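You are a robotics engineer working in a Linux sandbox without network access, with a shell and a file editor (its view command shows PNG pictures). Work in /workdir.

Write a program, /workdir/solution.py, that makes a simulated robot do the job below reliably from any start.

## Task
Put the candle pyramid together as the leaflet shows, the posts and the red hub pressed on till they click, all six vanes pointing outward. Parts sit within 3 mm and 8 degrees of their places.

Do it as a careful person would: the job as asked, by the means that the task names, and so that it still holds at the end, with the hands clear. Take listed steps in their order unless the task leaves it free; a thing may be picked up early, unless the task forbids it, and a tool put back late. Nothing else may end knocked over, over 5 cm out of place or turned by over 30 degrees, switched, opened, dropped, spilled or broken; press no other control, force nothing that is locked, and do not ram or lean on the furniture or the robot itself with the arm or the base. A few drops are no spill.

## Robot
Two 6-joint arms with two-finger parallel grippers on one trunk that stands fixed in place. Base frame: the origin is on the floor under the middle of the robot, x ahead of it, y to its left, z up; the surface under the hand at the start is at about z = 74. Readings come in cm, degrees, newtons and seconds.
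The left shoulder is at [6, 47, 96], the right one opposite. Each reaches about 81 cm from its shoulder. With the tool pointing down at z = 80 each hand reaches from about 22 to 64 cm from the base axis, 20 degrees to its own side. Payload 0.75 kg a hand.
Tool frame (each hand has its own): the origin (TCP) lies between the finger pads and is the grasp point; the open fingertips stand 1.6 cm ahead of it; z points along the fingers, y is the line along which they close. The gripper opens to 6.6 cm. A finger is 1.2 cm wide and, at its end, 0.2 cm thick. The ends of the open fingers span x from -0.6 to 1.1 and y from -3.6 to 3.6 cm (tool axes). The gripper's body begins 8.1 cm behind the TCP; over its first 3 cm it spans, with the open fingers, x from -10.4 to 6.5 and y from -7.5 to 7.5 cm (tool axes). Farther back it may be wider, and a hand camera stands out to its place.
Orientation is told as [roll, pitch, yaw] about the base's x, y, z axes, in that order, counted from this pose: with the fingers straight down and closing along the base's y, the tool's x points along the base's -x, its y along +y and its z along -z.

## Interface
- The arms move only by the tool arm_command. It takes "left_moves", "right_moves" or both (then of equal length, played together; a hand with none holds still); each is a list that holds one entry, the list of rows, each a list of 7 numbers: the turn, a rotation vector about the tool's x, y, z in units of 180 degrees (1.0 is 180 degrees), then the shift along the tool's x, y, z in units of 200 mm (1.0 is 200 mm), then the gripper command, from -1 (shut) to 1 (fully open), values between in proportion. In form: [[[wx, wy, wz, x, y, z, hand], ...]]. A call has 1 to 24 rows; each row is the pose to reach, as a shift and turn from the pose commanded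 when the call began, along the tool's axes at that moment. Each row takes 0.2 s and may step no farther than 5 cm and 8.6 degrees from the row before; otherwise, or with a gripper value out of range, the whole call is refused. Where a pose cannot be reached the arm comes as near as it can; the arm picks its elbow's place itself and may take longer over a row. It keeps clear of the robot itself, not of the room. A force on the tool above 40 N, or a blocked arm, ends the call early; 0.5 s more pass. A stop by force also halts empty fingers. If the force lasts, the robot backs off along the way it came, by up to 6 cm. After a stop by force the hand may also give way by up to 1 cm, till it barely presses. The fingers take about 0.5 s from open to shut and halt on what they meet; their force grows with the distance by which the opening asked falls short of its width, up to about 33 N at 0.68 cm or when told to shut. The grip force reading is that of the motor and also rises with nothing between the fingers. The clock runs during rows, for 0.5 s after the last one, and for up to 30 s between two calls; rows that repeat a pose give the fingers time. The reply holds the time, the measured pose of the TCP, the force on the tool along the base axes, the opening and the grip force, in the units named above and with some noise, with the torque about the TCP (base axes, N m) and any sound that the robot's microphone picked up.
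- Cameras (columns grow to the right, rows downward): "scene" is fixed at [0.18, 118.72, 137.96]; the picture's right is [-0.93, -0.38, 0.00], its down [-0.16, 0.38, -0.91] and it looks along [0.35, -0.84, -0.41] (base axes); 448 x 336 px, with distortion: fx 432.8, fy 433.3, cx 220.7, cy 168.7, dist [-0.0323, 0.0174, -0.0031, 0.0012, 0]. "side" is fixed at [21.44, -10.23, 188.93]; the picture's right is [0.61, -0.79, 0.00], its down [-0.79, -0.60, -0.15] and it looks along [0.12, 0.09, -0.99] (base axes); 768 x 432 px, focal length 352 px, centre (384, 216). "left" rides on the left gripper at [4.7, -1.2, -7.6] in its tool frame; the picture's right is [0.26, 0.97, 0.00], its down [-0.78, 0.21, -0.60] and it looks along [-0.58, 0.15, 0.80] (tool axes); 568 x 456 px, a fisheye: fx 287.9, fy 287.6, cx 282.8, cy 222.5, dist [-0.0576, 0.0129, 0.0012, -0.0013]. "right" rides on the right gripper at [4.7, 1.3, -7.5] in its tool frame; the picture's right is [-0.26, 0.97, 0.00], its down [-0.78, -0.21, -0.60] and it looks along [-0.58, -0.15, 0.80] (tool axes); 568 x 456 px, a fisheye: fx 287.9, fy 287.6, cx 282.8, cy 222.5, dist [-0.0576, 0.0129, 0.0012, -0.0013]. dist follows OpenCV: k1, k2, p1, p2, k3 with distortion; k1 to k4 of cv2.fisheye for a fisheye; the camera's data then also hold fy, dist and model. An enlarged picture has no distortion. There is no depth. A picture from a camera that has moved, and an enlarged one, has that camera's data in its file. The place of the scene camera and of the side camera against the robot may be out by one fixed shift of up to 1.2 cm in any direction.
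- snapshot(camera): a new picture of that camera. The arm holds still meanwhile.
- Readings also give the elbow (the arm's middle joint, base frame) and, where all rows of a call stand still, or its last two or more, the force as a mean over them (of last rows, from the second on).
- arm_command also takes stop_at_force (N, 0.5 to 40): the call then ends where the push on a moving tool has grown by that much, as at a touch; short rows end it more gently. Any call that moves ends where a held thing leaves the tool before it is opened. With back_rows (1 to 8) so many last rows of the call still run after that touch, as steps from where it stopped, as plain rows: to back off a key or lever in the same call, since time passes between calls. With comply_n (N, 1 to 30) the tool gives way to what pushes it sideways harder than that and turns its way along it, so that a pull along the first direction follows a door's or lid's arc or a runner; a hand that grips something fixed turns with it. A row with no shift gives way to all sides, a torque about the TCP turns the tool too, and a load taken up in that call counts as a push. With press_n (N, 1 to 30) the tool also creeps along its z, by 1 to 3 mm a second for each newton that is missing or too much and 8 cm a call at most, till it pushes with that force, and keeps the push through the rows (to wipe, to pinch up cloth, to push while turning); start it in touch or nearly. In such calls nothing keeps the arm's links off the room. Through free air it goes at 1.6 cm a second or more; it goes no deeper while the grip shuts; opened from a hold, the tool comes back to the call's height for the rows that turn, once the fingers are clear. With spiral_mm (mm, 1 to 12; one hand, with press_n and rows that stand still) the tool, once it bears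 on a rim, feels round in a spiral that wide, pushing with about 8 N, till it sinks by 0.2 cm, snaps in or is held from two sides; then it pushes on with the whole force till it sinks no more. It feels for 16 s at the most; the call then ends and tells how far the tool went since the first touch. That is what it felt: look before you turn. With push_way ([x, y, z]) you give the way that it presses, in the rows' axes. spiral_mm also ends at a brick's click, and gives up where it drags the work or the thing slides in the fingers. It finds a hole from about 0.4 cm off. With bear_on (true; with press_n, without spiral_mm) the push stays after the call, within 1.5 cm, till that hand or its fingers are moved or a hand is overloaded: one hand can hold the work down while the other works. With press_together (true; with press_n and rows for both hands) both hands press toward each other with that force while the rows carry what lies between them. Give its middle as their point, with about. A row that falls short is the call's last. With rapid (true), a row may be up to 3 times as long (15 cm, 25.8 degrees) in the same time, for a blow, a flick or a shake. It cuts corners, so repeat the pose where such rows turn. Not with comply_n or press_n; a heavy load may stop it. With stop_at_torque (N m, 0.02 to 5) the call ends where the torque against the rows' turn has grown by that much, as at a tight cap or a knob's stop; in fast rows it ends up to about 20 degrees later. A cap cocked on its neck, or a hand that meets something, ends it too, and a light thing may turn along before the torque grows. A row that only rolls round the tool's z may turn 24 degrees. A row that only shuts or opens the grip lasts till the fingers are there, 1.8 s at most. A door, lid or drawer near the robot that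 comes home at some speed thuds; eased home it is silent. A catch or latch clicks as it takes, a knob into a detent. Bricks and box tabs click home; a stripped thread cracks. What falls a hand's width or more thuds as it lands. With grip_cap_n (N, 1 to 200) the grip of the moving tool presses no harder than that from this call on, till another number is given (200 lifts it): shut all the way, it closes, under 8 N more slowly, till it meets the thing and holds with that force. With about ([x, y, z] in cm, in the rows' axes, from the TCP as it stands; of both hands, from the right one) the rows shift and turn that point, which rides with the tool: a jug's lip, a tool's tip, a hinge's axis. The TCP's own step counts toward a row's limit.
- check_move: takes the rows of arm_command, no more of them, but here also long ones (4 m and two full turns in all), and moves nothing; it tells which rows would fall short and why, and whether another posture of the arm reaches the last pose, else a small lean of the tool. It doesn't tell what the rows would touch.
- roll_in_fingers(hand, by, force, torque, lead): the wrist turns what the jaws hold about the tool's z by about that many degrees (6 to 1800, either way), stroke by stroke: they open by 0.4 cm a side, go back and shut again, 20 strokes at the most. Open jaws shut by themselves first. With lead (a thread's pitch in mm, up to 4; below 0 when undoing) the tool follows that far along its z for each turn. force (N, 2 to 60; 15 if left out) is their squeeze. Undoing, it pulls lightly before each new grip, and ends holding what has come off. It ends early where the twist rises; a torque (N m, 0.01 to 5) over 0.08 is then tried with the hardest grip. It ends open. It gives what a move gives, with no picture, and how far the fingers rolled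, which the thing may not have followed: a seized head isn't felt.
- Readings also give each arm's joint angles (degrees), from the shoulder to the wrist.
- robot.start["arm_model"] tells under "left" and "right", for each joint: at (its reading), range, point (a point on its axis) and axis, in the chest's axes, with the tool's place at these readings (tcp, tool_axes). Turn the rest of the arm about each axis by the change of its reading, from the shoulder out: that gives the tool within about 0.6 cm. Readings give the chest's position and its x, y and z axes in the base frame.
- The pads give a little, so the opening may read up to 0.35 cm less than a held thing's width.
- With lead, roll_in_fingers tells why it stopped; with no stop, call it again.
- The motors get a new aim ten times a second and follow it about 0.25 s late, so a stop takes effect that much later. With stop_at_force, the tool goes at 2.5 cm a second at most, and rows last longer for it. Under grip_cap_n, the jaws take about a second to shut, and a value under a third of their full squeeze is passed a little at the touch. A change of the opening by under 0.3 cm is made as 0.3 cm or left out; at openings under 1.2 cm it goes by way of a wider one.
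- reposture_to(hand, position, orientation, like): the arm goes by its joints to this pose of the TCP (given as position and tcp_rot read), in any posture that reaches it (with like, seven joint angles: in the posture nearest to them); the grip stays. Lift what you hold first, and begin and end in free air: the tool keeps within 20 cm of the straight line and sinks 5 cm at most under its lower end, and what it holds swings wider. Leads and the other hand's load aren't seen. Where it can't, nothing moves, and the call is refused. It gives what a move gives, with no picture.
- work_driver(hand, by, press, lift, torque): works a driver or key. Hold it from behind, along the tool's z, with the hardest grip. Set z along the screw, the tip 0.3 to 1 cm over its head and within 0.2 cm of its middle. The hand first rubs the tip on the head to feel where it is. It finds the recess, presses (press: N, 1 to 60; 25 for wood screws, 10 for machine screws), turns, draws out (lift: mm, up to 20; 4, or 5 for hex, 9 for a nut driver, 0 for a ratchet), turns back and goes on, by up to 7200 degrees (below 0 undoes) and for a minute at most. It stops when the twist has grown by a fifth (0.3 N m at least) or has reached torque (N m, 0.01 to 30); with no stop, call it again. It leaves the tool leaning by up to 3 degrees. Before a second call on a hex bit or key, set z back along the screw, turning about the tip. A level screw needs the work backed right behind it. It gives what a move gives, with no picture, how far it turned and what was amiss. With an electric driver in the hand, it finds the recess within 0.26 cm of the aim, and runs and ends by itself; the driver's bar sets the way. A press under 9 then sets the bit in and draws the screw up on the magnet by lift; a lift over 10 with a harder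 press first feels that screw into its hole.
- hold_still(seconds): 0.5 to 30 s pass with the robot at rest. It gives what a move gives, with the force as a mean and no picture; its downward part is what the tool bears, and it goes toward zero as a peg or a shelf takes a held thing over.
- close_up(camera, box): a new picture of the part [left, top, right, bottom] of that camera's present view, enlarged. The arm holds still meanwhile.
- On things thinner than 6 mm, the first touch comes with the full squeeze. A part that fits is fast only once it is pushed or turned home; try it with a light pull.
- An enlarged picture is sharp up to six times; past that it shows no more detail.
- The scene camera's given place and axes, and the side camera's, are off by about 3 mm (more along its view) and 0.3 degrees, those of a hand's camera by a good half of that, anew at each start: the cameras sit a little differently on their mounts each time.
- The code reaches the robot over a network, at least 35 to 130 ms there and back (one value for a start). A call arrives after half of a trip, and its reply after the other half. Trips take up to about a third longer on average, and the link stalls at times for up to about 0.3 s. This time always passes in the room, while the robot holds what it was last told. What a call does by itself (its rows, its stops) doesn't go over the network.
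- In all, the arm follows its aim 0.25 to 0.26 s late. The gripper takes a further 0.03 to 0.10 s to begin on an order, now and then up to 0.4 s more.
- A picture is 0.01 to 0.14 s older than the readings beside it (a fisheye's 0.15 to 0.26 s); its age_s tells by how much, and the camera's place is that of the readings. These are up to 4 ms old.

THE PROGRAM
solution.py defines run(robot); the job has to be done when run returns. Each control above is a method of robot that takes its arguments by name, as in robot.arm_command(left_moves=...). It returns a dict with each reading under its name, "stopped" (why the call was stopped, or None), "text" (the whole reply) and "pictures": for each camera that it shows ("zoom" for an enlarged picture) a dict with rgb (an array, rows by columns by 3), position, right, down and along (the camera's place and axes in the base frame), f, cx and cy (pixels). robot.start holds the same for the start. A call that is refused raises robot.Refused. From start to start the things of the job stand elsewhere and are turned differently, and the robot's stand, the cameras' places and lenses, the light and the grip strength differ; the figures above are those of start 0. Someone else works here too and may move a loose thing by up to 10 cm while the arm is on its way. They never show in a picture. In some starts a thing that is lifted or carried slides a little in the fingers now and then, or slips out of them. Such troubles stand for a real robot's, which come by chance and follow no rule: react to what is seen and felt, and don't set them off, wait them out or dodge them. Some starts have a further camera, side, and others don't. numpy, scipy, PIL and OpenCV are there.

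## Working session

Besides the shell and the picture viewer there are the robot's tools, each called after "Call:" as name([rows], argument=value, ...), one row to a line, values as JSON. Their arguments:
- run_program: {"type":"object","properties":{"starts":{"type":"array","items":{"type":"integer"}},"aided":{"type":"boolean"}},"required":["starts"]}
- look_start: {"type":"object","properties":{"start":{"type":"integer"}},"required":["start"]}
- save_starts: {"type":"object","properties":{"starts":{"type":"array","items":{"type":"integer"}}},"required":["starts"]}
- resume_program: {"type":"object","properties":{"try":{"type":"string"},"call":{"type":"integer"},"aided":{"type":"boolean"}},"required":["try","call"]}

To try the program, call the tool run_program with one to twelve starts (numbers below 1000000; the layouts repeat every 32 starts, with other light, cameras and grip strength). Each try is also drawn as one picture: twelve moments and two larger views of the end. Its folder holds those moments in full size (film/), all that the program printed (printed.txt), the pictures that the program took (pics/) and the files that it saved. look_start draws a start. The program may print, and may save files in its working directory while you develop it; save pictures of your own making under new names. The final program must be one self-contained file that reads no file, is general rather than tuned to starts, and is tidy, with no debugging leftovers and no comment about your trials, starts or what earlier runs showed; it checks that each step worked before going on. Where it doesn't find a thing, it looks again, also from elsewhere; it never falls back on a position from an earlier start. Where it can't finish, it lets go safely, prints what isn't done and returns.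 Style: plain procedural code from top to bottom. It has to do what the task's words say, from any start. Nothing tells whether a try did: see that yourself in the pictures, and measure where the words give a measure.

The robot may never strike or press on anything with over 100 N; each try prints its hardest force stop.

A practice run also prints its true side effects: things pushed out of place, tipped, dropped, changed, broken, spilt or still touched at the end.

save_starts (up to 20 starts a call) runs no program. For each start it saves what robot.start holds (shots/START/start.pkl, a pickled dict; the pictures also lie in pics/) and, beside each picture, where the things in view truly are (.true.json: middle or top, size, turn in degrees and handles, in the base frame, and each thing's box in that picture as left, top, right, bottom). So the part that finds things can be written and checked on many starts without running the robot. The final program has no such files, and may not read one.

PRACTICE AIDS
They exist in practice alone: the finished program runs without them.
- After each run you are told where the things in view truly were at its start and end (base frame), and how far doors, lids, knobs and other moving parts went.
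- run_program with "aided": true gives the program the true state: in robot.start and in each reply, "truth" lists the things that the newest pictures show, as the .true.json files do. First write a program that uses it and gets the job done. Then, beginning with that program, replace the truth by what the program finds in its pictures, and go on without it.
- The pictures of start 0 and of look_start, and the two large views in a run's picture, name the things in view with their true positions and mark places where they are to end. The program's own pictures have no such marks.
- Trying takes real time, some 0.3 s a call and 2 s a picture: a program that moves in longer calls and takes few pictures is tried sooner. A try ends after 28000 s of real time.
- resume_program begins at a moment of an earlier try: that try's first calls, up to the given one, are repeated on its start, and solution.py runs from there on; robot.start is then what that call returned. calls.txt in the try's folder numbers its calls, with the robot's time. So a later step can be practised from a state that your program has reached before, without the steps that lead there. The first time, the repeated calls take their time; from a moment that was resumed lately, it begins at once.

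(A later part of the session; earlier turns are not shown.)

Call:
run_program(starts=[0])

```text
start 0: the program ran to its end; ended at 156 s after 122 calls; force stops 0; side effects: none; picture: runs/016_start0/film.png
truly, at the start (base frame, cm): pyramid base middle [46.3, 4.2, 75.9], turned -7.0 degrees; turntable middle [55.0, 23.2, 84.2], turned -90.0 degrees; fir tree middle [29.5, 32.2, 77.4], turned 118.0 degrees; candle middle [33.5, -26.3, 77.7], turned -90.0 degrees; fir tree middle [40.9, 40.5, 77.4], turned -98.0 degrees; candle middle [33.5, -31.8, 77.7], turned -90.0 degrees; fir tree middle [40.3, 27.7, 77.4], turned 133.0 degrees; candle middle [33.5, -37.3, 77.7], turned -90.0 degrees; three-armed crown middle [55.0, 39.9, 75.3], turned -38.0 degrees; vane middle [49.1, -29.4, 75.4], turned -108.0 degrees; vane middle [44.6, -16.3, 75.1], turned 153.0 degrees; vane middle [49.0, -40.6, 75.1], turned -92.0 degrees; vane middle [37.3, -45.5, 75.1], turned -57.0 degrees; vane middle [65.6, -26.7, 75.1], turned -35.0 degrees; vane middle [69.6, -38.9, 75.1], turned -92.0 degrees; post middle [36.0, 41.7, 82.4], turned -90.0 degrees
truly, at the end (base frame, cm): pyramid base middle [46.3, 4.2, 75.9], turned -7.0 degrees; turntable middle [55.0, 23.2, 84.2], turned -90.0 degrees; fir tree middle [29.5, 32.2, 77.4], turned 118.0 degrees; candle middle [33.5, -26.3, 77.7], turned -90.0 degrees; fir tree middle [40.9, 40.5, 77.4], turned -98.0 degrees; candle middle [33.5, -31.8, 77.7], turned -90.0 degrees; fir tree middle [40.3, 27.7, 77.4], turned 133.0 degrees; candle middle [33.5, -37.3, 77.7], turned -90.0 degrees; three-armed crown middle [55.0, 39.9, 75.3], turned -38.0 degrees; vane middle [49.1, -29.4, 75.4], turned -108.0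 degrees; vane middle [44.6, -16.3, 75.1], turned 153.0 degrees; vane middle [49.0, -40.6, 75.1], turned -92.0 degrees; vane middle [37.3, -45.5, 75.1], turned -57.0 degrees; vane middle [65.6, -26.7, 75.1], turned -35.0 degrees; vane middle [69.6, -38.9, 75.1], turned -92.0 degrees; post middle [36.0, 41.7, 82.4], turned -90.0 degrees
rep mean [ 0.07 -0.28 -0.74 -0.25  0.33  1.24  0.45 -2.3  -0.44] std [0.01 0.02 0.05 0.03 0.06 0.09 0.07 0.07 0.07]
rows0 mean [ 0.04 -0.29 -0.88 -0.28  0.43  1.3   0.45 -2.29 -0.39] std [0.02 0.02 0.09 0.02 0.03 0.15 0.04 0.14 0.07]
rows5 mean [ 0.04 -0.31 -0.93 -0.28  0.49  1.29  0.42 -2.3  -0.34] std [0.02 0.03 0.11 0.01 0.03 0.18 0.02 0.14 0.02]
slow mean [ 0.05 -0.33 -0.93 -0.3   0.53  1.23  0.45 -2.27 -0.33] std [0.03 0.03 0.06 0.02 0.04 0.15 0.06 0.06 0.06]
force mean [ 0.03 -0.33 -1.02 -0.33  0.55  1.37  0.52 -2.39 -0.38] std [0.03 0.03 0.11 0.02 0.03 0.21 0.01 0.16 0.02]
[ 0.09 -0.14  0.15 -0.02  0.02 -0.12 -0.07 -0.4   0.03] 136.5
[ 0.1  -0.1   0.12  0.03 -0.01 -0.02 -0.1  -0.48  0.09] 139.3
[ 0.08 -0.11  0.1   0.   -0.02  0.03 -0.08 -0.52  0.05] 142.2
[ 0.13 -0.14  0.14  0.02  0.03 -0.08 -0.08 -0.56  0.07] 145.0
[ 0.11 -0.1   0.11  0.04  0.   -0.03 -0.11 -0.49  0.1 ] 147.9
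[ 0.13 -0.13  0.14 -0.02  0.02 -0.07  0.09 -0.55 -0.08] 150.7
[ 0.13 -0.11  0.1  -0.   -0.05  0.14  0.09 -0.8  -0.07] 153.6
[ 0.11 -0.12  0.11 -0.03  0.04 -0.07  0.08 -0.46 -0.08] 156.4
time_s: 156.4
left_position: [46.09, 9.64, 102.64]
left_tcp_rot: [0.3, -35.4, -40.3]
left_force: [1.2, -1.2, 2.0]
left_mean force: [0.07, -0.44, 0.51]
left_ft_torque: [0.11, 0.08, 0.04]
left_opening: 6.6
left_grasp_force: 0.0
left_joint angles: [43.8, 15.1, 0.0, 83.4, -3.2, 46.2, 5.0]
left_elbow: [15.8, 37.6, 123.38]
right_position: [34.88, -3.96, 95.52]
right_tcp_rot: [-1.0, 0.6, 0.2]
right_force: [0.3, 0.6, 0.0]
right_mean force: [0.12, 0.09, -0.2]
right_ft_torque: [-0.02, 0.0, -0.01]
right_opening: 6.6
right_grasp_force: 0.0
right_joint angles: [56.1, 35.5, 0.0, 57.3, 0.0, 88.4, 55.8]
right_elbow: [18.4, -28.51, 116.99]
left joints allow a turn about the tool's z of: [180.0, -170.0]
chest position: [0.01, 0.03, 96.0]
chest axes: [[1.0, 0.0, 0.0], [0.0, 1.0, 0.0], [0.0, 0.0, 1.0]]
```

```bash
cd /workdir && ls && ls src v runs && wc -l src/*.py v/*.py | tail -60
```

```text
__pycache__
build.py
dev0.py
devv.py
pics
py
runs
shots
solution.py
src
start0
v
runs:
002_start0
003_start0
004_start0
005_start0
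006_start0
006_start2
006_start4
007_start0
008_start0
008_start4
009_start0
010_start0
011_start0
012_start0
013_start0
014_start0
015_start1
015_start2
016_start0

src:
__pycache__
a2_paint.py
a_geom.py
b_shape.py
c_fit.py
d_parts.py
e_move.py
f_calib.py
g_room.py
h_plan.py
i_see.py
j_act.py

v:
a.png
b.png
basefits.pkl
cal.pkl
cal0.py
carve.py
col.py
d6.py
dev.py
devlog.py
dump.py
exp6.py
exp7.py
exp8.py
fitbase.py
fr.py
fr2.py
fr3.py
kin1.py
kin2.py
kindata.pkl
l1
l3
log1.pkl
log2_418.pkl
log2_463.pkl
log2_525.pkl
log3.pkl
log4_3564.pkl
log4_3775.pkl
log5.pkl
log6.pkl
log7.pkl
m1.py
mont.py
parts.py
run8.py
run9.py
scenes.png
t1.py
truth.py
   29 src/a2_paint.py
  149 src/a_geom.py
  148 src/b_shape.py
  150 src/c_fit.py
   88 src/d_parts.py
  185 src/e_move.py
   45 src/f_calib.py
  148 src/g_room.py
   91 src/h_plan.py
   33 src/i_see.py
   63 src/j_act.py
   29 v/cal0.py
   18 v/carve.py
    7 v/col.py
    6 v/d6.py
   44 v/dev.py
    9 v/devlog.py
    4 v/dump.py
   41 v/exp6.py
   24 v/exp7.py
   90 v/exp8.py
   24 v/fitbase.py
   23 v/fr.py
   12 v/fr2.py
    7 v/fr3.py
   18 v/kin1.py
   26 v/kin2.py
    9 v/m1.py
   10 v/mont.py
   57 v/parts.py
    6 v/run8.py
   24 v/run9.py
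   18 v/t1.py
   12 v/truth.py
 1647 total
```

```bash
cd /workdir && cat src/a_geom.py src/a2_paint.py src/b_shape.py
```

```text
"""Puts the candle pyramid together in the order of its leaflet.

Lengths are in cm, angles in degrees, poses are 4 x 4 matrices.
"""
from functools import lru_cache

import cv2
import numpy as np
from scipy.sparse.csgraph import dijkstra
from scipy.spatial import ConvexHull
from scipy.spatial.transform import Rotation


class Record:
    """A bundle of named values."""

    def __init__(self, **values):
        self.__dict__.update(values)


# ---------------------------------------------------------------- geometry

EX, EY, EZ = np.eye(3)
ORIGIN = np.zeros(3)
inv = np.linalg.inv
norm = np.linalg.norm


def unit(v):
    v = np.asarray(v, float)
    return v / np.maximum(norm(v, axis=-1, keepdims=True), 1e-12)


def turn(vector):
    """Rotation matrix of a rotation vector."""
    return cv2.Rodrigues(np.radians(np.asarray(vector, float)))[0]


def turn_of(R):
    return Rotation.from_matrix(R[:3, :3]).as_rotvec(degrees=True)


def frame(p=ORIGIN, R=np.eye(3)):
    T = np.eye(4)
    T[:3, :3], T[:3, 3] = R, p
    return T


def spin(vector):
    return frame(R=turn(vector))


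def apply(T, points):
    return np.asarray(points, float) @ T[:3, :3].T + T[:3, 3]


def shifted(T, shift):
    return frame(T[:3, 3] + shift, T[:3, :3])


def nudged(T, twist, pivot):
    """T turned by twist[:3] about the pivot and shifted by twist[3:]."""
    R = turn(twist[:3])
    return frame(R @ (T[:3, 3] - pivot) + pivot + twist[3:], R @ T[:3, :3])


def between(A, B, share):
    R = turn(share * turn_of(B[:3, :3] @ A[:3, :3].T)) @ A[:3, :3]
    return frame(A[:3, 3] + share * (B[:3, 3] - A[:3, 3]), R)


def angle(a, b):
    return np.degrees(np.arccos(np.clip(unit(a) @ unit(b), -1, 1)))


def align(a, b):
    """The smallest turn that takes direction a to direction b."""
    axis = np.cross(a, b)
    if norm(axis) < 1e-9:
        axis = np.cross(a, EX if abs(unit(a)[0]) < 0.9 else EY)
    return turn(unit(axis) * angle(a, b))


def polar(radius, bearing, z=0.0):
    return np.array([radius * np.cos(np.radians(bearing)), radius * np.sin(np.radians(bearing)), z])


def bearing_of(v):
    return np.degrees(np.arctan2(v[1], v[0]))


def wrap(a, period=360.0):
    return (a + period / 2) % period - period / 2


# -------------------------------------------------------------- kinematics

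DOWN = np.diag([-1.0, 1.0, -1.0])
WRIST_TO_TOOL = np.array([[0.0, 0.0, 1.0], [0.0, 1.0, 0.0], [-1.0, 0.0, 0.0]])
UPPER_ARM, ELBOW_OFFSET, FOREARM, HAND_LENGTH = 30.0, 5.955, 30.0, 20.0
JOINT_LOW = np.array([-175.0, -104.0, 2.0, -175.0, -105.0, -175.0])
JOINT_HIGH = np.array([175.0, 70.0, 178.0, 175.0, 126.0, 175.0])


def tool_turn(tilt, heading, roll=0.0):
    """Tool axes with the fingers leaning from straight down toward the heading."""
    return turn(heading * EZ) @ turn(-tilt * EY) @ DOWN @ turn(roll * EZ)


def links(shoulder, q):
    """Elbow, wrist, tool pose and joint axes; q counts as on the right arm."""
    R1 = turn(q[0] * EZ)
    R2 = R1 @ turn(q[1] * EY)
    R3 = R2 @ turn((q[2] - 90) * EY)
    R4 = R3 @ turn(q[3] * EX)
    R5 = R4 @ turn(q[4] * EY)
    R6 = R5 @ turn(q[5] * EX) @ WRIST_TO_TOOL
    elbow = shoulder + R2 @ [ELBOW_OFFSET, 0.0, UPPER_ARM]
    wrist = elbow + FOREARM * R3[:, 0]
    axes = np.array([EZ, R1[:, 1], R1[:, 1], R3[:, 0], R4[:, 1], R5[:, 0]])
    return elbow, wrist, frame(wrist + HAND_LENGTH * R6[:, 2], R6), axes


def postures(shoulder, T):
    """The joint angles, elbow up, that reach the poses T with either bend of the wrist; else nan."""
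    w = T[..., :3, 3] - HAND_LENGTH * T[..., :3, 2] - shoulder
    upper, reach = np.hypot(UPPER_ARM, ELBOW_OFFSET), norm(w, axis=-1)
    reach = np.where((reach > 12) & (reach < upper + FOREARM - 0.01), reach, np.nan)
    swing, rise = np.arctan2(w[..., 1], w[..., 0]), np.arcsin(w[..., 2] / reach)
    lift = np.pi / 2 - rise - np.arctan2(ELBOW_OFFSET, UPPER_ARM)
    lift -= np.arccos((upper ** 2 + reach ** 2 - FOREARM ** 2) / (2 * upper * reach))
    dip = np.arccos((FOREARM ** 2 + reach ** 2 - upper ** 2) / (2 * FOREARM * reach)) - rise
    along = np.stack([np.cos(dip) * np.cos(swing), np.cos(dip) * np.sin(swing), -np.sin(dip)], -1)
    across = np.stack([-np.sin(swing), np.cos(swing), 0 * swing], -1)
    M = np.stack([along, across, np.cross(along, across)], -2) @ T[..., :3, :3] @ WRIST_TO_TOOL.T
    q = np.degrees(np.stack([swing, lift, dip + np.pi / 2 - lift, np.arctan2(M[..., 1, 0], -M[..., 2, 0]),
                             np.arccos(np.clip(M[..., 0, 0], -1, 1)), np.arctan2(M[..., 0, 1], M[..., 0, 2])], -1))
    both = np.stack([q, wrap(q * [1, 1, 1, 1, -1, 1] + [0, 0, 0, 180, 0, 180])], -2)
    return np.where(np.all((both > JOINT_LOW) & (both < JOINT_HIGH), -1, keepdims=True), both, np.nan)


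def easiest_postures(shoulder, T):
    """For each pose the posture that is farthest from stretch, limits and a straight wrist, and its strain."""
    q = postures(shoulder, T)
    room, bend = np.minimum(q - JOINT_LOW, JOINT_HIGH - q).min(-1), abs(q[..., 4])
    strain = (np.maximum(60 - q[..., 2], 0) / 22) ** 2 + (np.maximum(30 - bend, 0) / 13) ** 2
    strain += (np.maximum(20 - room, 0) / 10) ** 2 + (q[..., 3] / 120) ** 2 + (q[..., 5] / 220) ** 2
    strain = np.where((q[..., 2] > 21) & (bend > 11) & (room > 6), strain, np.inf)
    return np.where(strain[..., :1] <= strain[..., 1:], q[..., 0, :], q[..., 1, :]), strain.min(-1)


# ------------------------------------------------------------------ paints
# Ranges of log(red / green), log(blue / green) and brightness.

PAINT_RANGES = {
    "wood": ((0.06, 0.30), (-0.75, -0.22), (35, 999)),
    "brown": ((0.22, 0.85), (-0.75, -0.08), (15, 999)),
    "brass": ((-0.03, 0.65), (-3.0, -0.33), (25, 999)),
    "red": ((0.62, 3.0), (-0.45, 0.25), (15, 999)),
    "green": ((-2.0, -0.42), (-1.2, -0.28), (10, 999)),
    "white": ((-0.04, 0.13), (-0.2, 0.06), (70, 999)),
    "steel": ((-0.12, 0.15), (-0.2, 0.15), (25, 999)),
    "black": ((-0.15, 0.15), (-0.2, 0.15), (-99, 85)),
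    "hole": ((-9, 9), (-9, 9), (-99, 60)),
}
PAINTS = list(PAINT_RANGES)
PAINT_TABLE = np.array(list(PAINT_RANGES.values()), np.float32)


def tones(rgb):
    logs = np.log(rgb + np.float32(4))
    return np.stack([logs[..., 0] - logs[..., 1], logs[..., 2] - logs[..., 1], rgb.max(-1)], -1)


def likeness(tone, ranges):
    """How well the tones fit the ranges, from 0 to 1."""
    inside = np.minimum(tone - ranges[..., 0], ranges[..., 1] - tone) / np.float32([0.08, 0.1, 30]) + 0.5
    return np.clip(inside.min(-1), 0, 1)


# ------------------------------------------------------------------ shapes
# A shape holds sample points on its edges, on the flanks of its turned pieces (whose outline
# depends on the eye), and convex pieces that hide what lies behind them.

SPACING = 0.22
SIDES = 12


def piece(corners):
    """The planes of a convex piece, filled up to a fixed number."""
    planes = np.unique(ConvexHull(corners).equations.round(4), axis=0)
    return np.vstack([planes, np.tile(planes[0], (SIDES + 4 - len(planes), 1))])


def edge_rows(points, tangents, first, second, paint, sharp):
    """Rows of point, tangent, the normals of both faces, paint and whether it shows as a crease."""
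    columns = [np.broadcast_to(a, points.shape) for a in (points, tangents, first, second)]
    return np.hstack(columns + [np.tile([PAINTS.index(paint), sharp], (len(points), 1))])


def circle(radius, z, first, second, paint, sharp, spacing=SPACING):
    """A circular edge; the normals are given by their radial and axial parts."""
    count = int(np.clip(6.3 * round(radius, 1) / spacing, 16, 150))
    a = (np.arange(count) + 0.5) * 2 * np.pi / count
    out = np.stack([np.cos(a), np.sin(a), 0 * a], 1)
    normals = [out * n[0] + EZ * n[1] for n in (first, second)]
    return edge_rows(out * radius + EZ * z, np.cross(EZ, out), *normals, paint, sharp)


def shape(edges=(), flanks=(), pieces=(), corners=()):
    return Record(edges=np.vstack([np.zeros((0, 14)), *edges]), flanks=np.vstack([np.zeros((0, 9)), *flanks]),
                  pieces=np.array(pieces).reshape(-1, SIDES + 4, 4), corners=list(corners))


def turned(profile, paint, creases=()):
    """A body turned about z; the profile lists (radius, z) from the bottom up."""
    profile = np.array(profile, float)
    steps = np.diff(profile, axis=0)
    normals = unit(np.stack([steps[:, 1], -steps[:, 0]], 1))
    edges, flanks, corners = [], [], []
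    for k, (radius, z) in enumerate(profile):
        if 0 < k < len(steps) and radius > 0.03 and np.linalg.det(steps[k - 1:k + 1]) > 0:
            edges.append(circle(radius, z, normals[k - 1], normals[k], paint, k in creases))
    for (r0, z0), (r1, z1) in zip(profile, profile[1:]):
        if z1 - z0 > 0.01:
            count = max(1, round(np.hypot(r1 - r0, z1 - z0) / SPACING))
            for s in (np.arange(count) + 0.5) / count:
                flanks.append([0, 0, z0 + s * (z1 - z0), 0, 0, 1, r0 + s * (r1 - r0), (r1 - r0) / (z1 - z0),
                               PAINTS.index(paint)])
            corners.append(np.array([polar(max(r, 0.02), a, z) for r, z in ((r0, z0), (r1, z1))
                                     for a in np.arange(SIDES) * 360 / SIDES]))
    return shape(edges, flanks, [piece(c) for c in corners], corners)


def line(a, b, first, second, paint, sharp, inset=0.0):
    count = max(1, round(norm(b - a) / SPACING * 1.5))
    s = inset + (np.arange(count) + 0.5) / count * (norm(b - a) - 2 * inset)
    return edge_rows(a + s[:, None] * unit(b - a), unit(b - a), first, second, paint, sharp)


def block(corners, paint, inset=0.0):
    """The convex body of the corners."""
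    corners = np.array(corners, float)
    hull, edges = ConvexHull(corners), []
    for k, (face, neighbours) in enumerate(zip(hull.simplices, hull.neighbors)):
        for other in neighbours[neighbours > k]:
            if angle(hull.equations[k, :3], hull.equations[other, :3]) > 3:
                a, b = corners[np.intersect1d(face, hull.simplices[other])]
                edges.append(line(a, b, hull.equations[k, :3], hull.equations[other, :3], paint, False, inset))
    return shape(edges, [], [piece(corners * 0.97 + corners.mean(0) * 0.03)], [corners])


def slab(rim, z0, z1, paint, inset=0.0):
    return block([(x, y, z) for z in (z0, z1) for x, y in rim], paint, inset)


def oblong(dx, dy):
    return [(dx / 2, -dy / 2), (dx / 2, dy / 2), (-dx / 2, dy / 2), (-dx / 2, -dy / 2)]


def round_hole(radius, z):
    return shape([circle(radius, z + 0.01, (0, 1), (1, 0), "hole", 2, 0.1)])


def square_hole(width, z):
    rim = np.array([[x, y, z + 0.01] for x, y in oblong(width, width)])
    return shape([line(rim[k - 1], rim[k], EZ, unit(np.cross(rim[k] - rim[k - 1], EZ)), "hole", 2, 0.06)
                  for k in range(4)])


def placed(S, T):
    R = T[:3, :3]
    edges, flanks = S.edges.copy(), S.flanks.copy()
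    edges[:, :12] = (edges[:, :12].reshape(-1, 3) @ R.T).reshape(-1, 12)
    flanks[:, :6] = (flanks[:, :6].reshape(-1, 3) @ R.T).reshape(-1, 6)
    edges[:, :3] += T[:3, 3]
    flanks[:, :3] += T[:3, 3]
    return Record(edges=edges, flanks=flanks, pieces=S.pieces @ inv(T), corners=[apply(T, c) for c in S.corners])


def joined(*shapes):
    return shape([s.edges for s in shapes], [s.flanks for s in shapes], np.concatenate([s.pieces for s in shapes]),
                 [c for s in shapes for c in s.corners])


def around(S, radius, count, first=0.0):
    return joined(*[placed(S, spin((first + 360 * k / count) * EZ) @ frame(radius * EX)) for k in range(count)])


def hidden(points, eye, pieces):
    """Which points have a piece between them and the eye."""
    if not len(pieces) or not len(points):
        return np.zeros(len(points), bool)
    planes = pieces.astype(np.float32)
    at_eye = planes[..., :3] @ eye.astype(np.float32) + planes[..., 3]
    rays = (points - eye).astype(np.float32)
    slope = (rays @ planes[..., :3].reshape(-1, 3).T).reshape(len(points), *at_eye.shape)
    slope[slope == 0] = 1e-9
    t = -at_eye / slope
    enter = np.where(slope < 0, t, 0).max(2)
    leave = np.where(slope > 0, t, 1).min(2)
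    return (enter < np.minimum(leave, 1 - 0.03 / norm(rays, axis=1, keepdims=True))).any(1)


def outline(S, eye):
    """The edges that may show from the eye: points, tangents, outward ways, paints, kinds.

    Kind 0 has the paint on its inner side alone, 1 is a crease, 2 the rim of a hole."""
    P, D, A, B = (S.edges[:, k:k + 3] for k in (0, 3, 6, 9))
    sight = unit(eye - P)
    a, b = (A * sight).sum(1), (B * sight).sum(1)
    rim = S.edges[:, 13] == 2
    border = (a * b < 0) & ~rim
    crease = (np.minimum(a, b) > 0.25) & (S.edges[:, 13] == 1)
    show = border | crease | (rim & (a > 0.15))
    rows = [np.hstack([P, D, np.where(rim[:, None], B, A + B), S.edges[:, 12:13],
                       (crease + 2 * rim)[:, None]])[show]]
    C, Z, radius, slope = S.flanks[:, :3], S.flanks[:, 3:6], S.flanks[:, 6:7], S.flanks[:, 7:8]
    height = ((eye - C) * Z).sum(1, keepdims=True)
    across = eye - C - height * Z
    cos = (radius + slope * height) / np.maximum(norm(across, axis=1, keepdims=True), 1e-6)
    for sign in (1, -1):
        out = cos * unit(across) + sign * np.sqrt(np.maximum(1 - cos ** 2, 0)) * np.cross(Z, unit(across))
        rows.append(np.hstack([C + radius * out, unit(Z + slope * out), out - slope * Z, S.flanks[:, 8:],
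                               0 * cos])[abs(cos[:, 0]) < 0.98])
    return np.vstack(rows)
```

```bash
cd /workdir && cat src/c_fit.py src/d_parts.py
```

```text
# ------------------------------------------------------- fitting to pictures

def view_of(picture, pose):
    rgb = picture["rgb"].astype(np.float32)
    return Record(pose=pose, f=picture["f"], centre=np.array([picture["cx"], picture["cy"]]),
                  size=np.array(rgb.shape[1::-1]), rgb=cv2.GaussianBlur(rgb, (0, 0), 0.8),
                  blind=np.zeros(rgb.shape[:2], np.uint8), maps={})


def project(view, points):
    local = (points - view.pose[:3, 3]) @ view.pose[:3, :3]
    return view.f * local[..., :2] / np.maximum(local[..., 2:], 0.5) + view.centre


def rays(view, pixels):
    flat = (np.asarray(pixels, float) - view.centre) / view.f
    return unit(np.concatenate([flat, np.ones(flat.shape[:-1] + (1,))], -1) @ view.pose[:3, :3].T)


def on_level(view, pixels, z):
    way = rays(view, pixels)
    return view.pose[:3, 3] + way * (z - view.pose[2, 3]) / np.minimum(way[..., 2:], -0.05)


def in_sight(view, pixels, margin=4):
    inside = np.all((pixels > margin) & (pixels < view.size - 1 - margin), -1)
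    spots = np.clip(pixels, 0, view.size - 1).astype(int)
    return inside & (view.blind[spots[..., 1], spots[..., 0]] == 0)


def paint_map(view, paint):
    """The likeness to a paint at half size."""
    if "tones" not in view.maps:
        view.maps["tones"] = tones(cv2.resize(view.rgb, None, fx=0.5, fy=0.5, interpolation=cv2.INTER_AREA))
    if paint not in view.maps:
        view.maps[paint] = likeness(view.maps["tones"], PAINT_TABLE[PAINTS.index(paint)])
    return view.maps[paint]


def seen_edges(view, S, T, others=(), most=700):
    """The edge samples of a shape that show in a view, in the shape's frame and in pixels."""
    eye = apply(inv(T), view.pose[:3, 3])
    rows = outline(S, eye)
    index = np.arange(len(rows))
    index = index[in_sight(view, project(view, apply(T, rows[:, :3])))]
    index = index[np.linspace(0, len(index) - 1, min(most, len(index))).astype(int)]
    index = index[~hidden(rows[index, :3] + 0.02 * rows[index, 6:9], eye, S.pieces)]
    if len(others):
        index = index[~hidden(apply(T, rows[index, :3]), view.pose[:3, 3], others)]
    rows = rows[index]
    pixels = project(view, apply(T, rows[:, :3]))
    along, out = (project(view, apply(T, rows[:, :3] + 0.01 * rows[:, k:k + 3])) - pixels for k in (3, 6))
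    normals = unit(along[:, ::-1] * [1, -1])
    normals *= np.where((normals * out).sum(1, keepdims=True) < 0, -1, 1)
    return Record(points=rows[:, :3], pixels=pixels, normals=normals, paints=rows[:, 9].astype(int),
                  kinds=rows[:, 10].astype(int), index=index)


def match_edges(view, E, reach):
    """For each sample the offset along its normal of the likeliest edge, and its strength."""
    offsets = np.arange(-reach - 4, reach + 5, dtype=np.float32)
    spots = E.pixels[:, None] + offsets[:, None] * E.normals[:, None]
    along = E.normals[:, None, ::-1] * [1, -1]
    colour = sum(cv2.remap(view.rgb, (spots + k * along).astype(np.float32), None, cv2.INTER_LINEAR,
                           borderMode=cv2.BORDER_REPLICATE) for k in (-1.5, 0, 1.5)) / 3
    level = np.sqrt(colour + 8)
    step = norm(level[:, 2:] - level[:, :-2], axis=2)
    like = likeness(tones(colour), PAINT_TABLE[E.paints][:, None])
    inner, outer = like[:, 1:-7], like[:, 7:-1]
    rises = level[:, 6:-2].sum(2) > level[:, 2:-6].sum(2)
    kinds = E.kinds[:, None]
    fitting = np.where(kinds == 0, (0.1 + 0.9 * inner) * (1 - 0.6 * outer),
                       np.where(kinds == 1, 0.1 + 0.6 * np.minimum(inner, outer), rises * (0.4 + 0.6 * inner)))
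    before, here, after = step[:, 2:-4], step[:, 3:-3], step[:, 4:-2]
    strength = fitting * here ** 2 / (here ** 2 + 0.3) * (here >= before) * (here > after)
    strength *= in_sight(view, spots[:, 4:-4], 2)
    best = np.argmax(strength * np.exp(-0.7 * (offsets[4:-4] / reach) ** 2), 1)
    pick = np.arange(len(best)), best
    bend = np.minimum(before[pick] - 2 * here[pick] + after[pick], -1e-6)
    return offsets[4:-4][best] + np.clip(0.5 * (before[pick] - after[pick]) / bend, -0.5, 0.5), strength[pick]


def slide(view, S, T, reach, others=()):
    """T shifted across the line of sight, by up to reach, to where the paints fit best."""
    E = seen_edges(view, S, T, others)
    keep = E.kinds != 1
    if keep.sum() < 10:
        return T
    middle = apply(T, E.points.mean(0))
    depth = (middle - view.pose[:3, 3]) @ view.pose[:3, 2]
    span = int(min(reach * view.f / depth / 2, 140)) + 1
    total = np.zeros((2 * span + 1, 2 * span + 1), np.float32)
    for paint in np.unique(E.paints[keep]):
        chosen = keep & (E.paints == paint)
        image = cv2.GaussianBlur(paint_map(view, PAINTS[paint]), (0, 0), 1.2)
        image = cv2.copyMakeBorder(image, *[span + 4] * 4, cv2.BORDER_REPLICATE)
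        for sign in (-1, 1):
            for u, v in (E.pixels[chosen] / 2 + 2 * sign * E.normals[chosen] + 4.25).astype(int):
                total -= sign * image[v:v + 2 * span + 1, u:u + 2 * span + 1]
    grid = np.arange(-span, span + 1) / span
    total *= 1 - 0.12 * (grid ** 2 + grid[:, None] ** 2)
    v, u = np.unravel_index(total.argmax(), total.shape)
    old = project(view, middle)
    R = align(rays(view, old), rays(view, old + 2 * np.array([u - span, v - span])))
    return shifted(T, R @ (middle - view.pose[:3, 3]) + view.pose[:3, 3] - middle)


def pixel_jacobian(view, points, normals, pivot):
    """How far the points move along their normals for a twist (degrees, cm) about the pivot."""
    local = (points - view.pose[:3, 3]) @ view.pose[:3, :3]
    across = np.hstack([normals, -(normals * local[:, :2]).sum(1, keepdims=True) / local[:, 2:]])
    way = view.f / local[:, 2:] * across @ view.pose[:3, :3].T
    return np.hstack([np.radians(np.cross(points - pivot, way)), way])


def fit(views, S, T, slack, expected=None, pivot=ORIGIN, reaches=(12, 8, 5, 3, 2), others=(), axes=np.eye(3)):
    """Fits a shape's pose to the views.

    The pose may differ from the expected one by about slack: three turns about the pivot (a point
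    of the shape) and three shifts, along the given axes."""
    expected = T if expected is None else expected
    weights = np.kron(np.eye(2), axes.T) / np.array(slack, float)[:, None]
    prior = weights.T @ weights
    result = Record(pose=T, score=0.0, count=0, info=np.zeros((6, 6)))
    for reach in reaches:
        matches = []
        for view in views:
            E = seen_edges(view, S, T, others)
            if len(E.points) >= 8:
                E.view, E.grain = view, max(1, view.f / norm(apply(T, pivot) - view.pose[:3, 3]) / 36)
                offset, E.strength = match_edges(view, E, round(reach * E.grain))
                E.goal = E.pixels + offset[:, None] * E.normals
                matches.append(E)
        if not matches:
            return result
        strength = np.concatenate([E.strength for E in matches])
        for width in (0.8 * reach, 0.5 * reach, max(0.3 * reach, 0.8)):
            centre = apply(T, pivot)
            miss = np.concatenate([((E.goal - project(E.view, apply(T, E.points))) * E.normals).sum(1) / E.grain
                                   for E in matches])
            J = np.vstack([pixel_jacobian(E.view, apply(T, E.points), E.normals, centre) / E.grain for E in matches])
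            weight = strength / (1 + (miss / width) ** 2) ** 2 / (4 * width ** 2)
            info = J.T @ (J * weight[:, None])
            off = np.r_[turn_of(expected[:3, :3] @ T[:3, :3].T), apply(expected, pivot) - centre]
            T = nudged(T, np.linalg.solve(info + prior, J.T @ (weight * miss) + prior @ off), centre)
        agree = np.minimum(1.6 * strength, 1) * np.exp(-(miss / 2.0) ** 2)
        result = Record(pose=T, score=agree.mean(), count=len(miss), info=info)
    return result


# ------------------------------------------------------------------- the kit
# Each part's origin lies on the face with which it sits on the part below; z points up.

TABLE_HEIGHT, BASE_TOP = 74.0, 2.4
POST_HEIGHT, DISC_TOP, SHAFT_RING, HUB_TOP = 13.45, 1.6, 17.2, 1.4
PITCH = spin(31.5 * EX)


def pin(length):
    return [(0, -length), (0.15, -length), (0.3, 0.25 - length), (0.3, 0)]


def base_shape():
    cup = joined(turned([(1.65, 0), (1.65, 0.21), (1.065, 0.21), (1.065, 1.5), (0.7, 1.5)], "brass", (3,)),
                 round_hole(0.7, 1.5))
    disc = turned([(0, -1.82), (10.86, -1.82), (10.98, -1.7), (10.98, -0.12), (10.86, 0), (0, 0)], "brown")
    return joined(disc, around(round_hole(0.358, 0), 7.2, 3), around(cup, 8.8, 3, 60),
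                  turned([(1.2, 0), (1.2, 0.4), (0, 0.4)], "brass"), round_hole(0.342, 0.4))


def turntable_shape():
    ring, top = SHAFT_RING, 18.3
    return joined(turned(pin(1.4) + [(1.38, 0), (1.38, 0.4)], "brass"),
                  turned([(1.38, 0.4), (4.9, 0.4), (5, 0.5), (5, 1.5), (4.9, DISC_TOP), (0, DISC_TOP)], "white"),
                  around(round_hole(0.33, DISC_TOP), 3.3, 3),
                  turned([(0.79, DISC_TOP), (0.79, 4.55), (0.245, 4.55)], "wood", (1,)),
                  turned([(0.245, 4.55), (0.245, ring - 0.2)], "steel"),
                  turned([(0.245, ring - 0.2), (0.38, ring - 0.2), (0.38, ring), (0.245, ring)], "brass"),
                  turned([(0.245, ring), (0.245, top - 0.25), (0.13, top), (0, top)], "steel"))


def tree_shape():
    return joined(turned(pin(1.0) + [(0.75, 0), (0.75, 0.8)], "wood"),
                  turned([(0.75, 0.8), (1.34, 0.8), (1.34, 1.1), (0.93, 2.45), (1.14, 2.45), (1.14, 2.7), (0.7, 4.0),
                          (0.85, 4.0), (0.85, 4.2), (0.1, 5.8), (0, 5.8)], "green"))


def post_shape():
    top = POST_HEIGHT
    bands = [turned([(0.9, z), (0.91, z), (0.91, z + 0.23), (0.9, z + 0.23)], "red", (1, 2))
             for z in (0.85, top - 1.08)]
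    return joined(turned(pin(1.33) + [(0.9, 0), (0.9, 0.85)], "wood"), *bands,
                  turned([(0.9, 1.08), (0.9, 1.85), (0.59, 2.5), (0.78, 3.63), (0.78, top - 3.63), (0.59, top - 2.5),
                          (0.9, top - 1.85), (0.9, top - 1.08)], "wood"),
                  turned([(0.9, top - 0.85), (0.9, top)] + [(r, top - z) for r, z in pin(1.35)[::-1]], "wood", (1,)))


def crown_shape():
    rim = [(0, -1.33), (7.87, -1.11), (8.38, -0.6), (8.38, 0.6), (7.87, 1.11), (0, 1.33)]
    limb = joined(slab(rim, 0, 1.0, "brown"), placed(round_hole(0.34, 1.0), frame(7.2 * EX)))
    return joined(around(limb, 0, 3), turned([(1.25, 1.0), (1.25, 2.6), (0, 2.6)], "brown", (1,)), round_hole(0.52, 2.6))


def hub_shape():
    return joined(turned([(0, 0), (4.18, 0), (4.3, 0.12), (4.3, 1.28), (4.18, HUB_TOP), (0, HUB_TOP)], "red", (3,)),
                  around(square_hole(0.71, HUB_TOP), 3.2, 6),
                  turned([(1.09, HUB_TOP), (1.09, 2.98), (0.35, 3.55), (0.65, 3.95), (0.08, 4.52), (0, 4.52)], "brass"))


def vane_shape():
    half = [(1.2, 0.69), (7.64, 2.12), (8.16, 1.9), (8.38, 1.39)]
    blade = slab([(x, -y) for x, y in half] + half[::-1], -0.1, 0.1, "wood")
    stem = placed(turned([(0.32, 0.57), (0.32, 1.83), (0, 1.83)], "wood"), spin(90 * EY))
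    return joined(slab(oblong(0.66, 0.66), -1.2, 0, "wood", 0.05), slab(oblong(1.13, 1.13), 0, 1.96, "wood", 0.12),
                  placed(joined(blade, stem), frame(1.18 * EZ) @ PITCH))


def candle_shape():
    return turned([(0, 0), (0.58, 0), (0.675, 0.1), (0.675, 5.9), (0.15, 6.6), (0, 6.6)], "red")


def finger_tips(opening):
    """The front ends of both fingers, as the hand's own camera sees them."""
    ends = []
    for sign in (1, -1):
        tip = [(x, sign * (opening / 2 + y), 1.61) for x in (-0.23, 0.78) for y in (0.05, 0.2)]
        end = block(tip + [(x, sign * (opening / 2 + y), -3) for x in (-1.95, 1.71) for y in (0.55, 2.25)], "black")
        end.edges = end.edges[end.edges[:, 2] > -2.6]
        ends.append(end)
    return joined(*ends)


SHAPES = {"base": base_shape(), "turntable": turntable_shape(), "tree": tree_shape(), "post": post_shape(),
          "crown": crown_shape(), "hub": hub_shape(), "vane": vane_shape(), "candle": candle_shape()}
MIDDLES = {"base": ORIGIN, "turntable": 3 * EZ, "tree": 2.4 * EZ, "post": 6.7 * EZ, "crown": EZ, "hub": EZ,
           "vane": np.array([3.0, 0, 1.1]), "candle": 3.2 * EZ}
```

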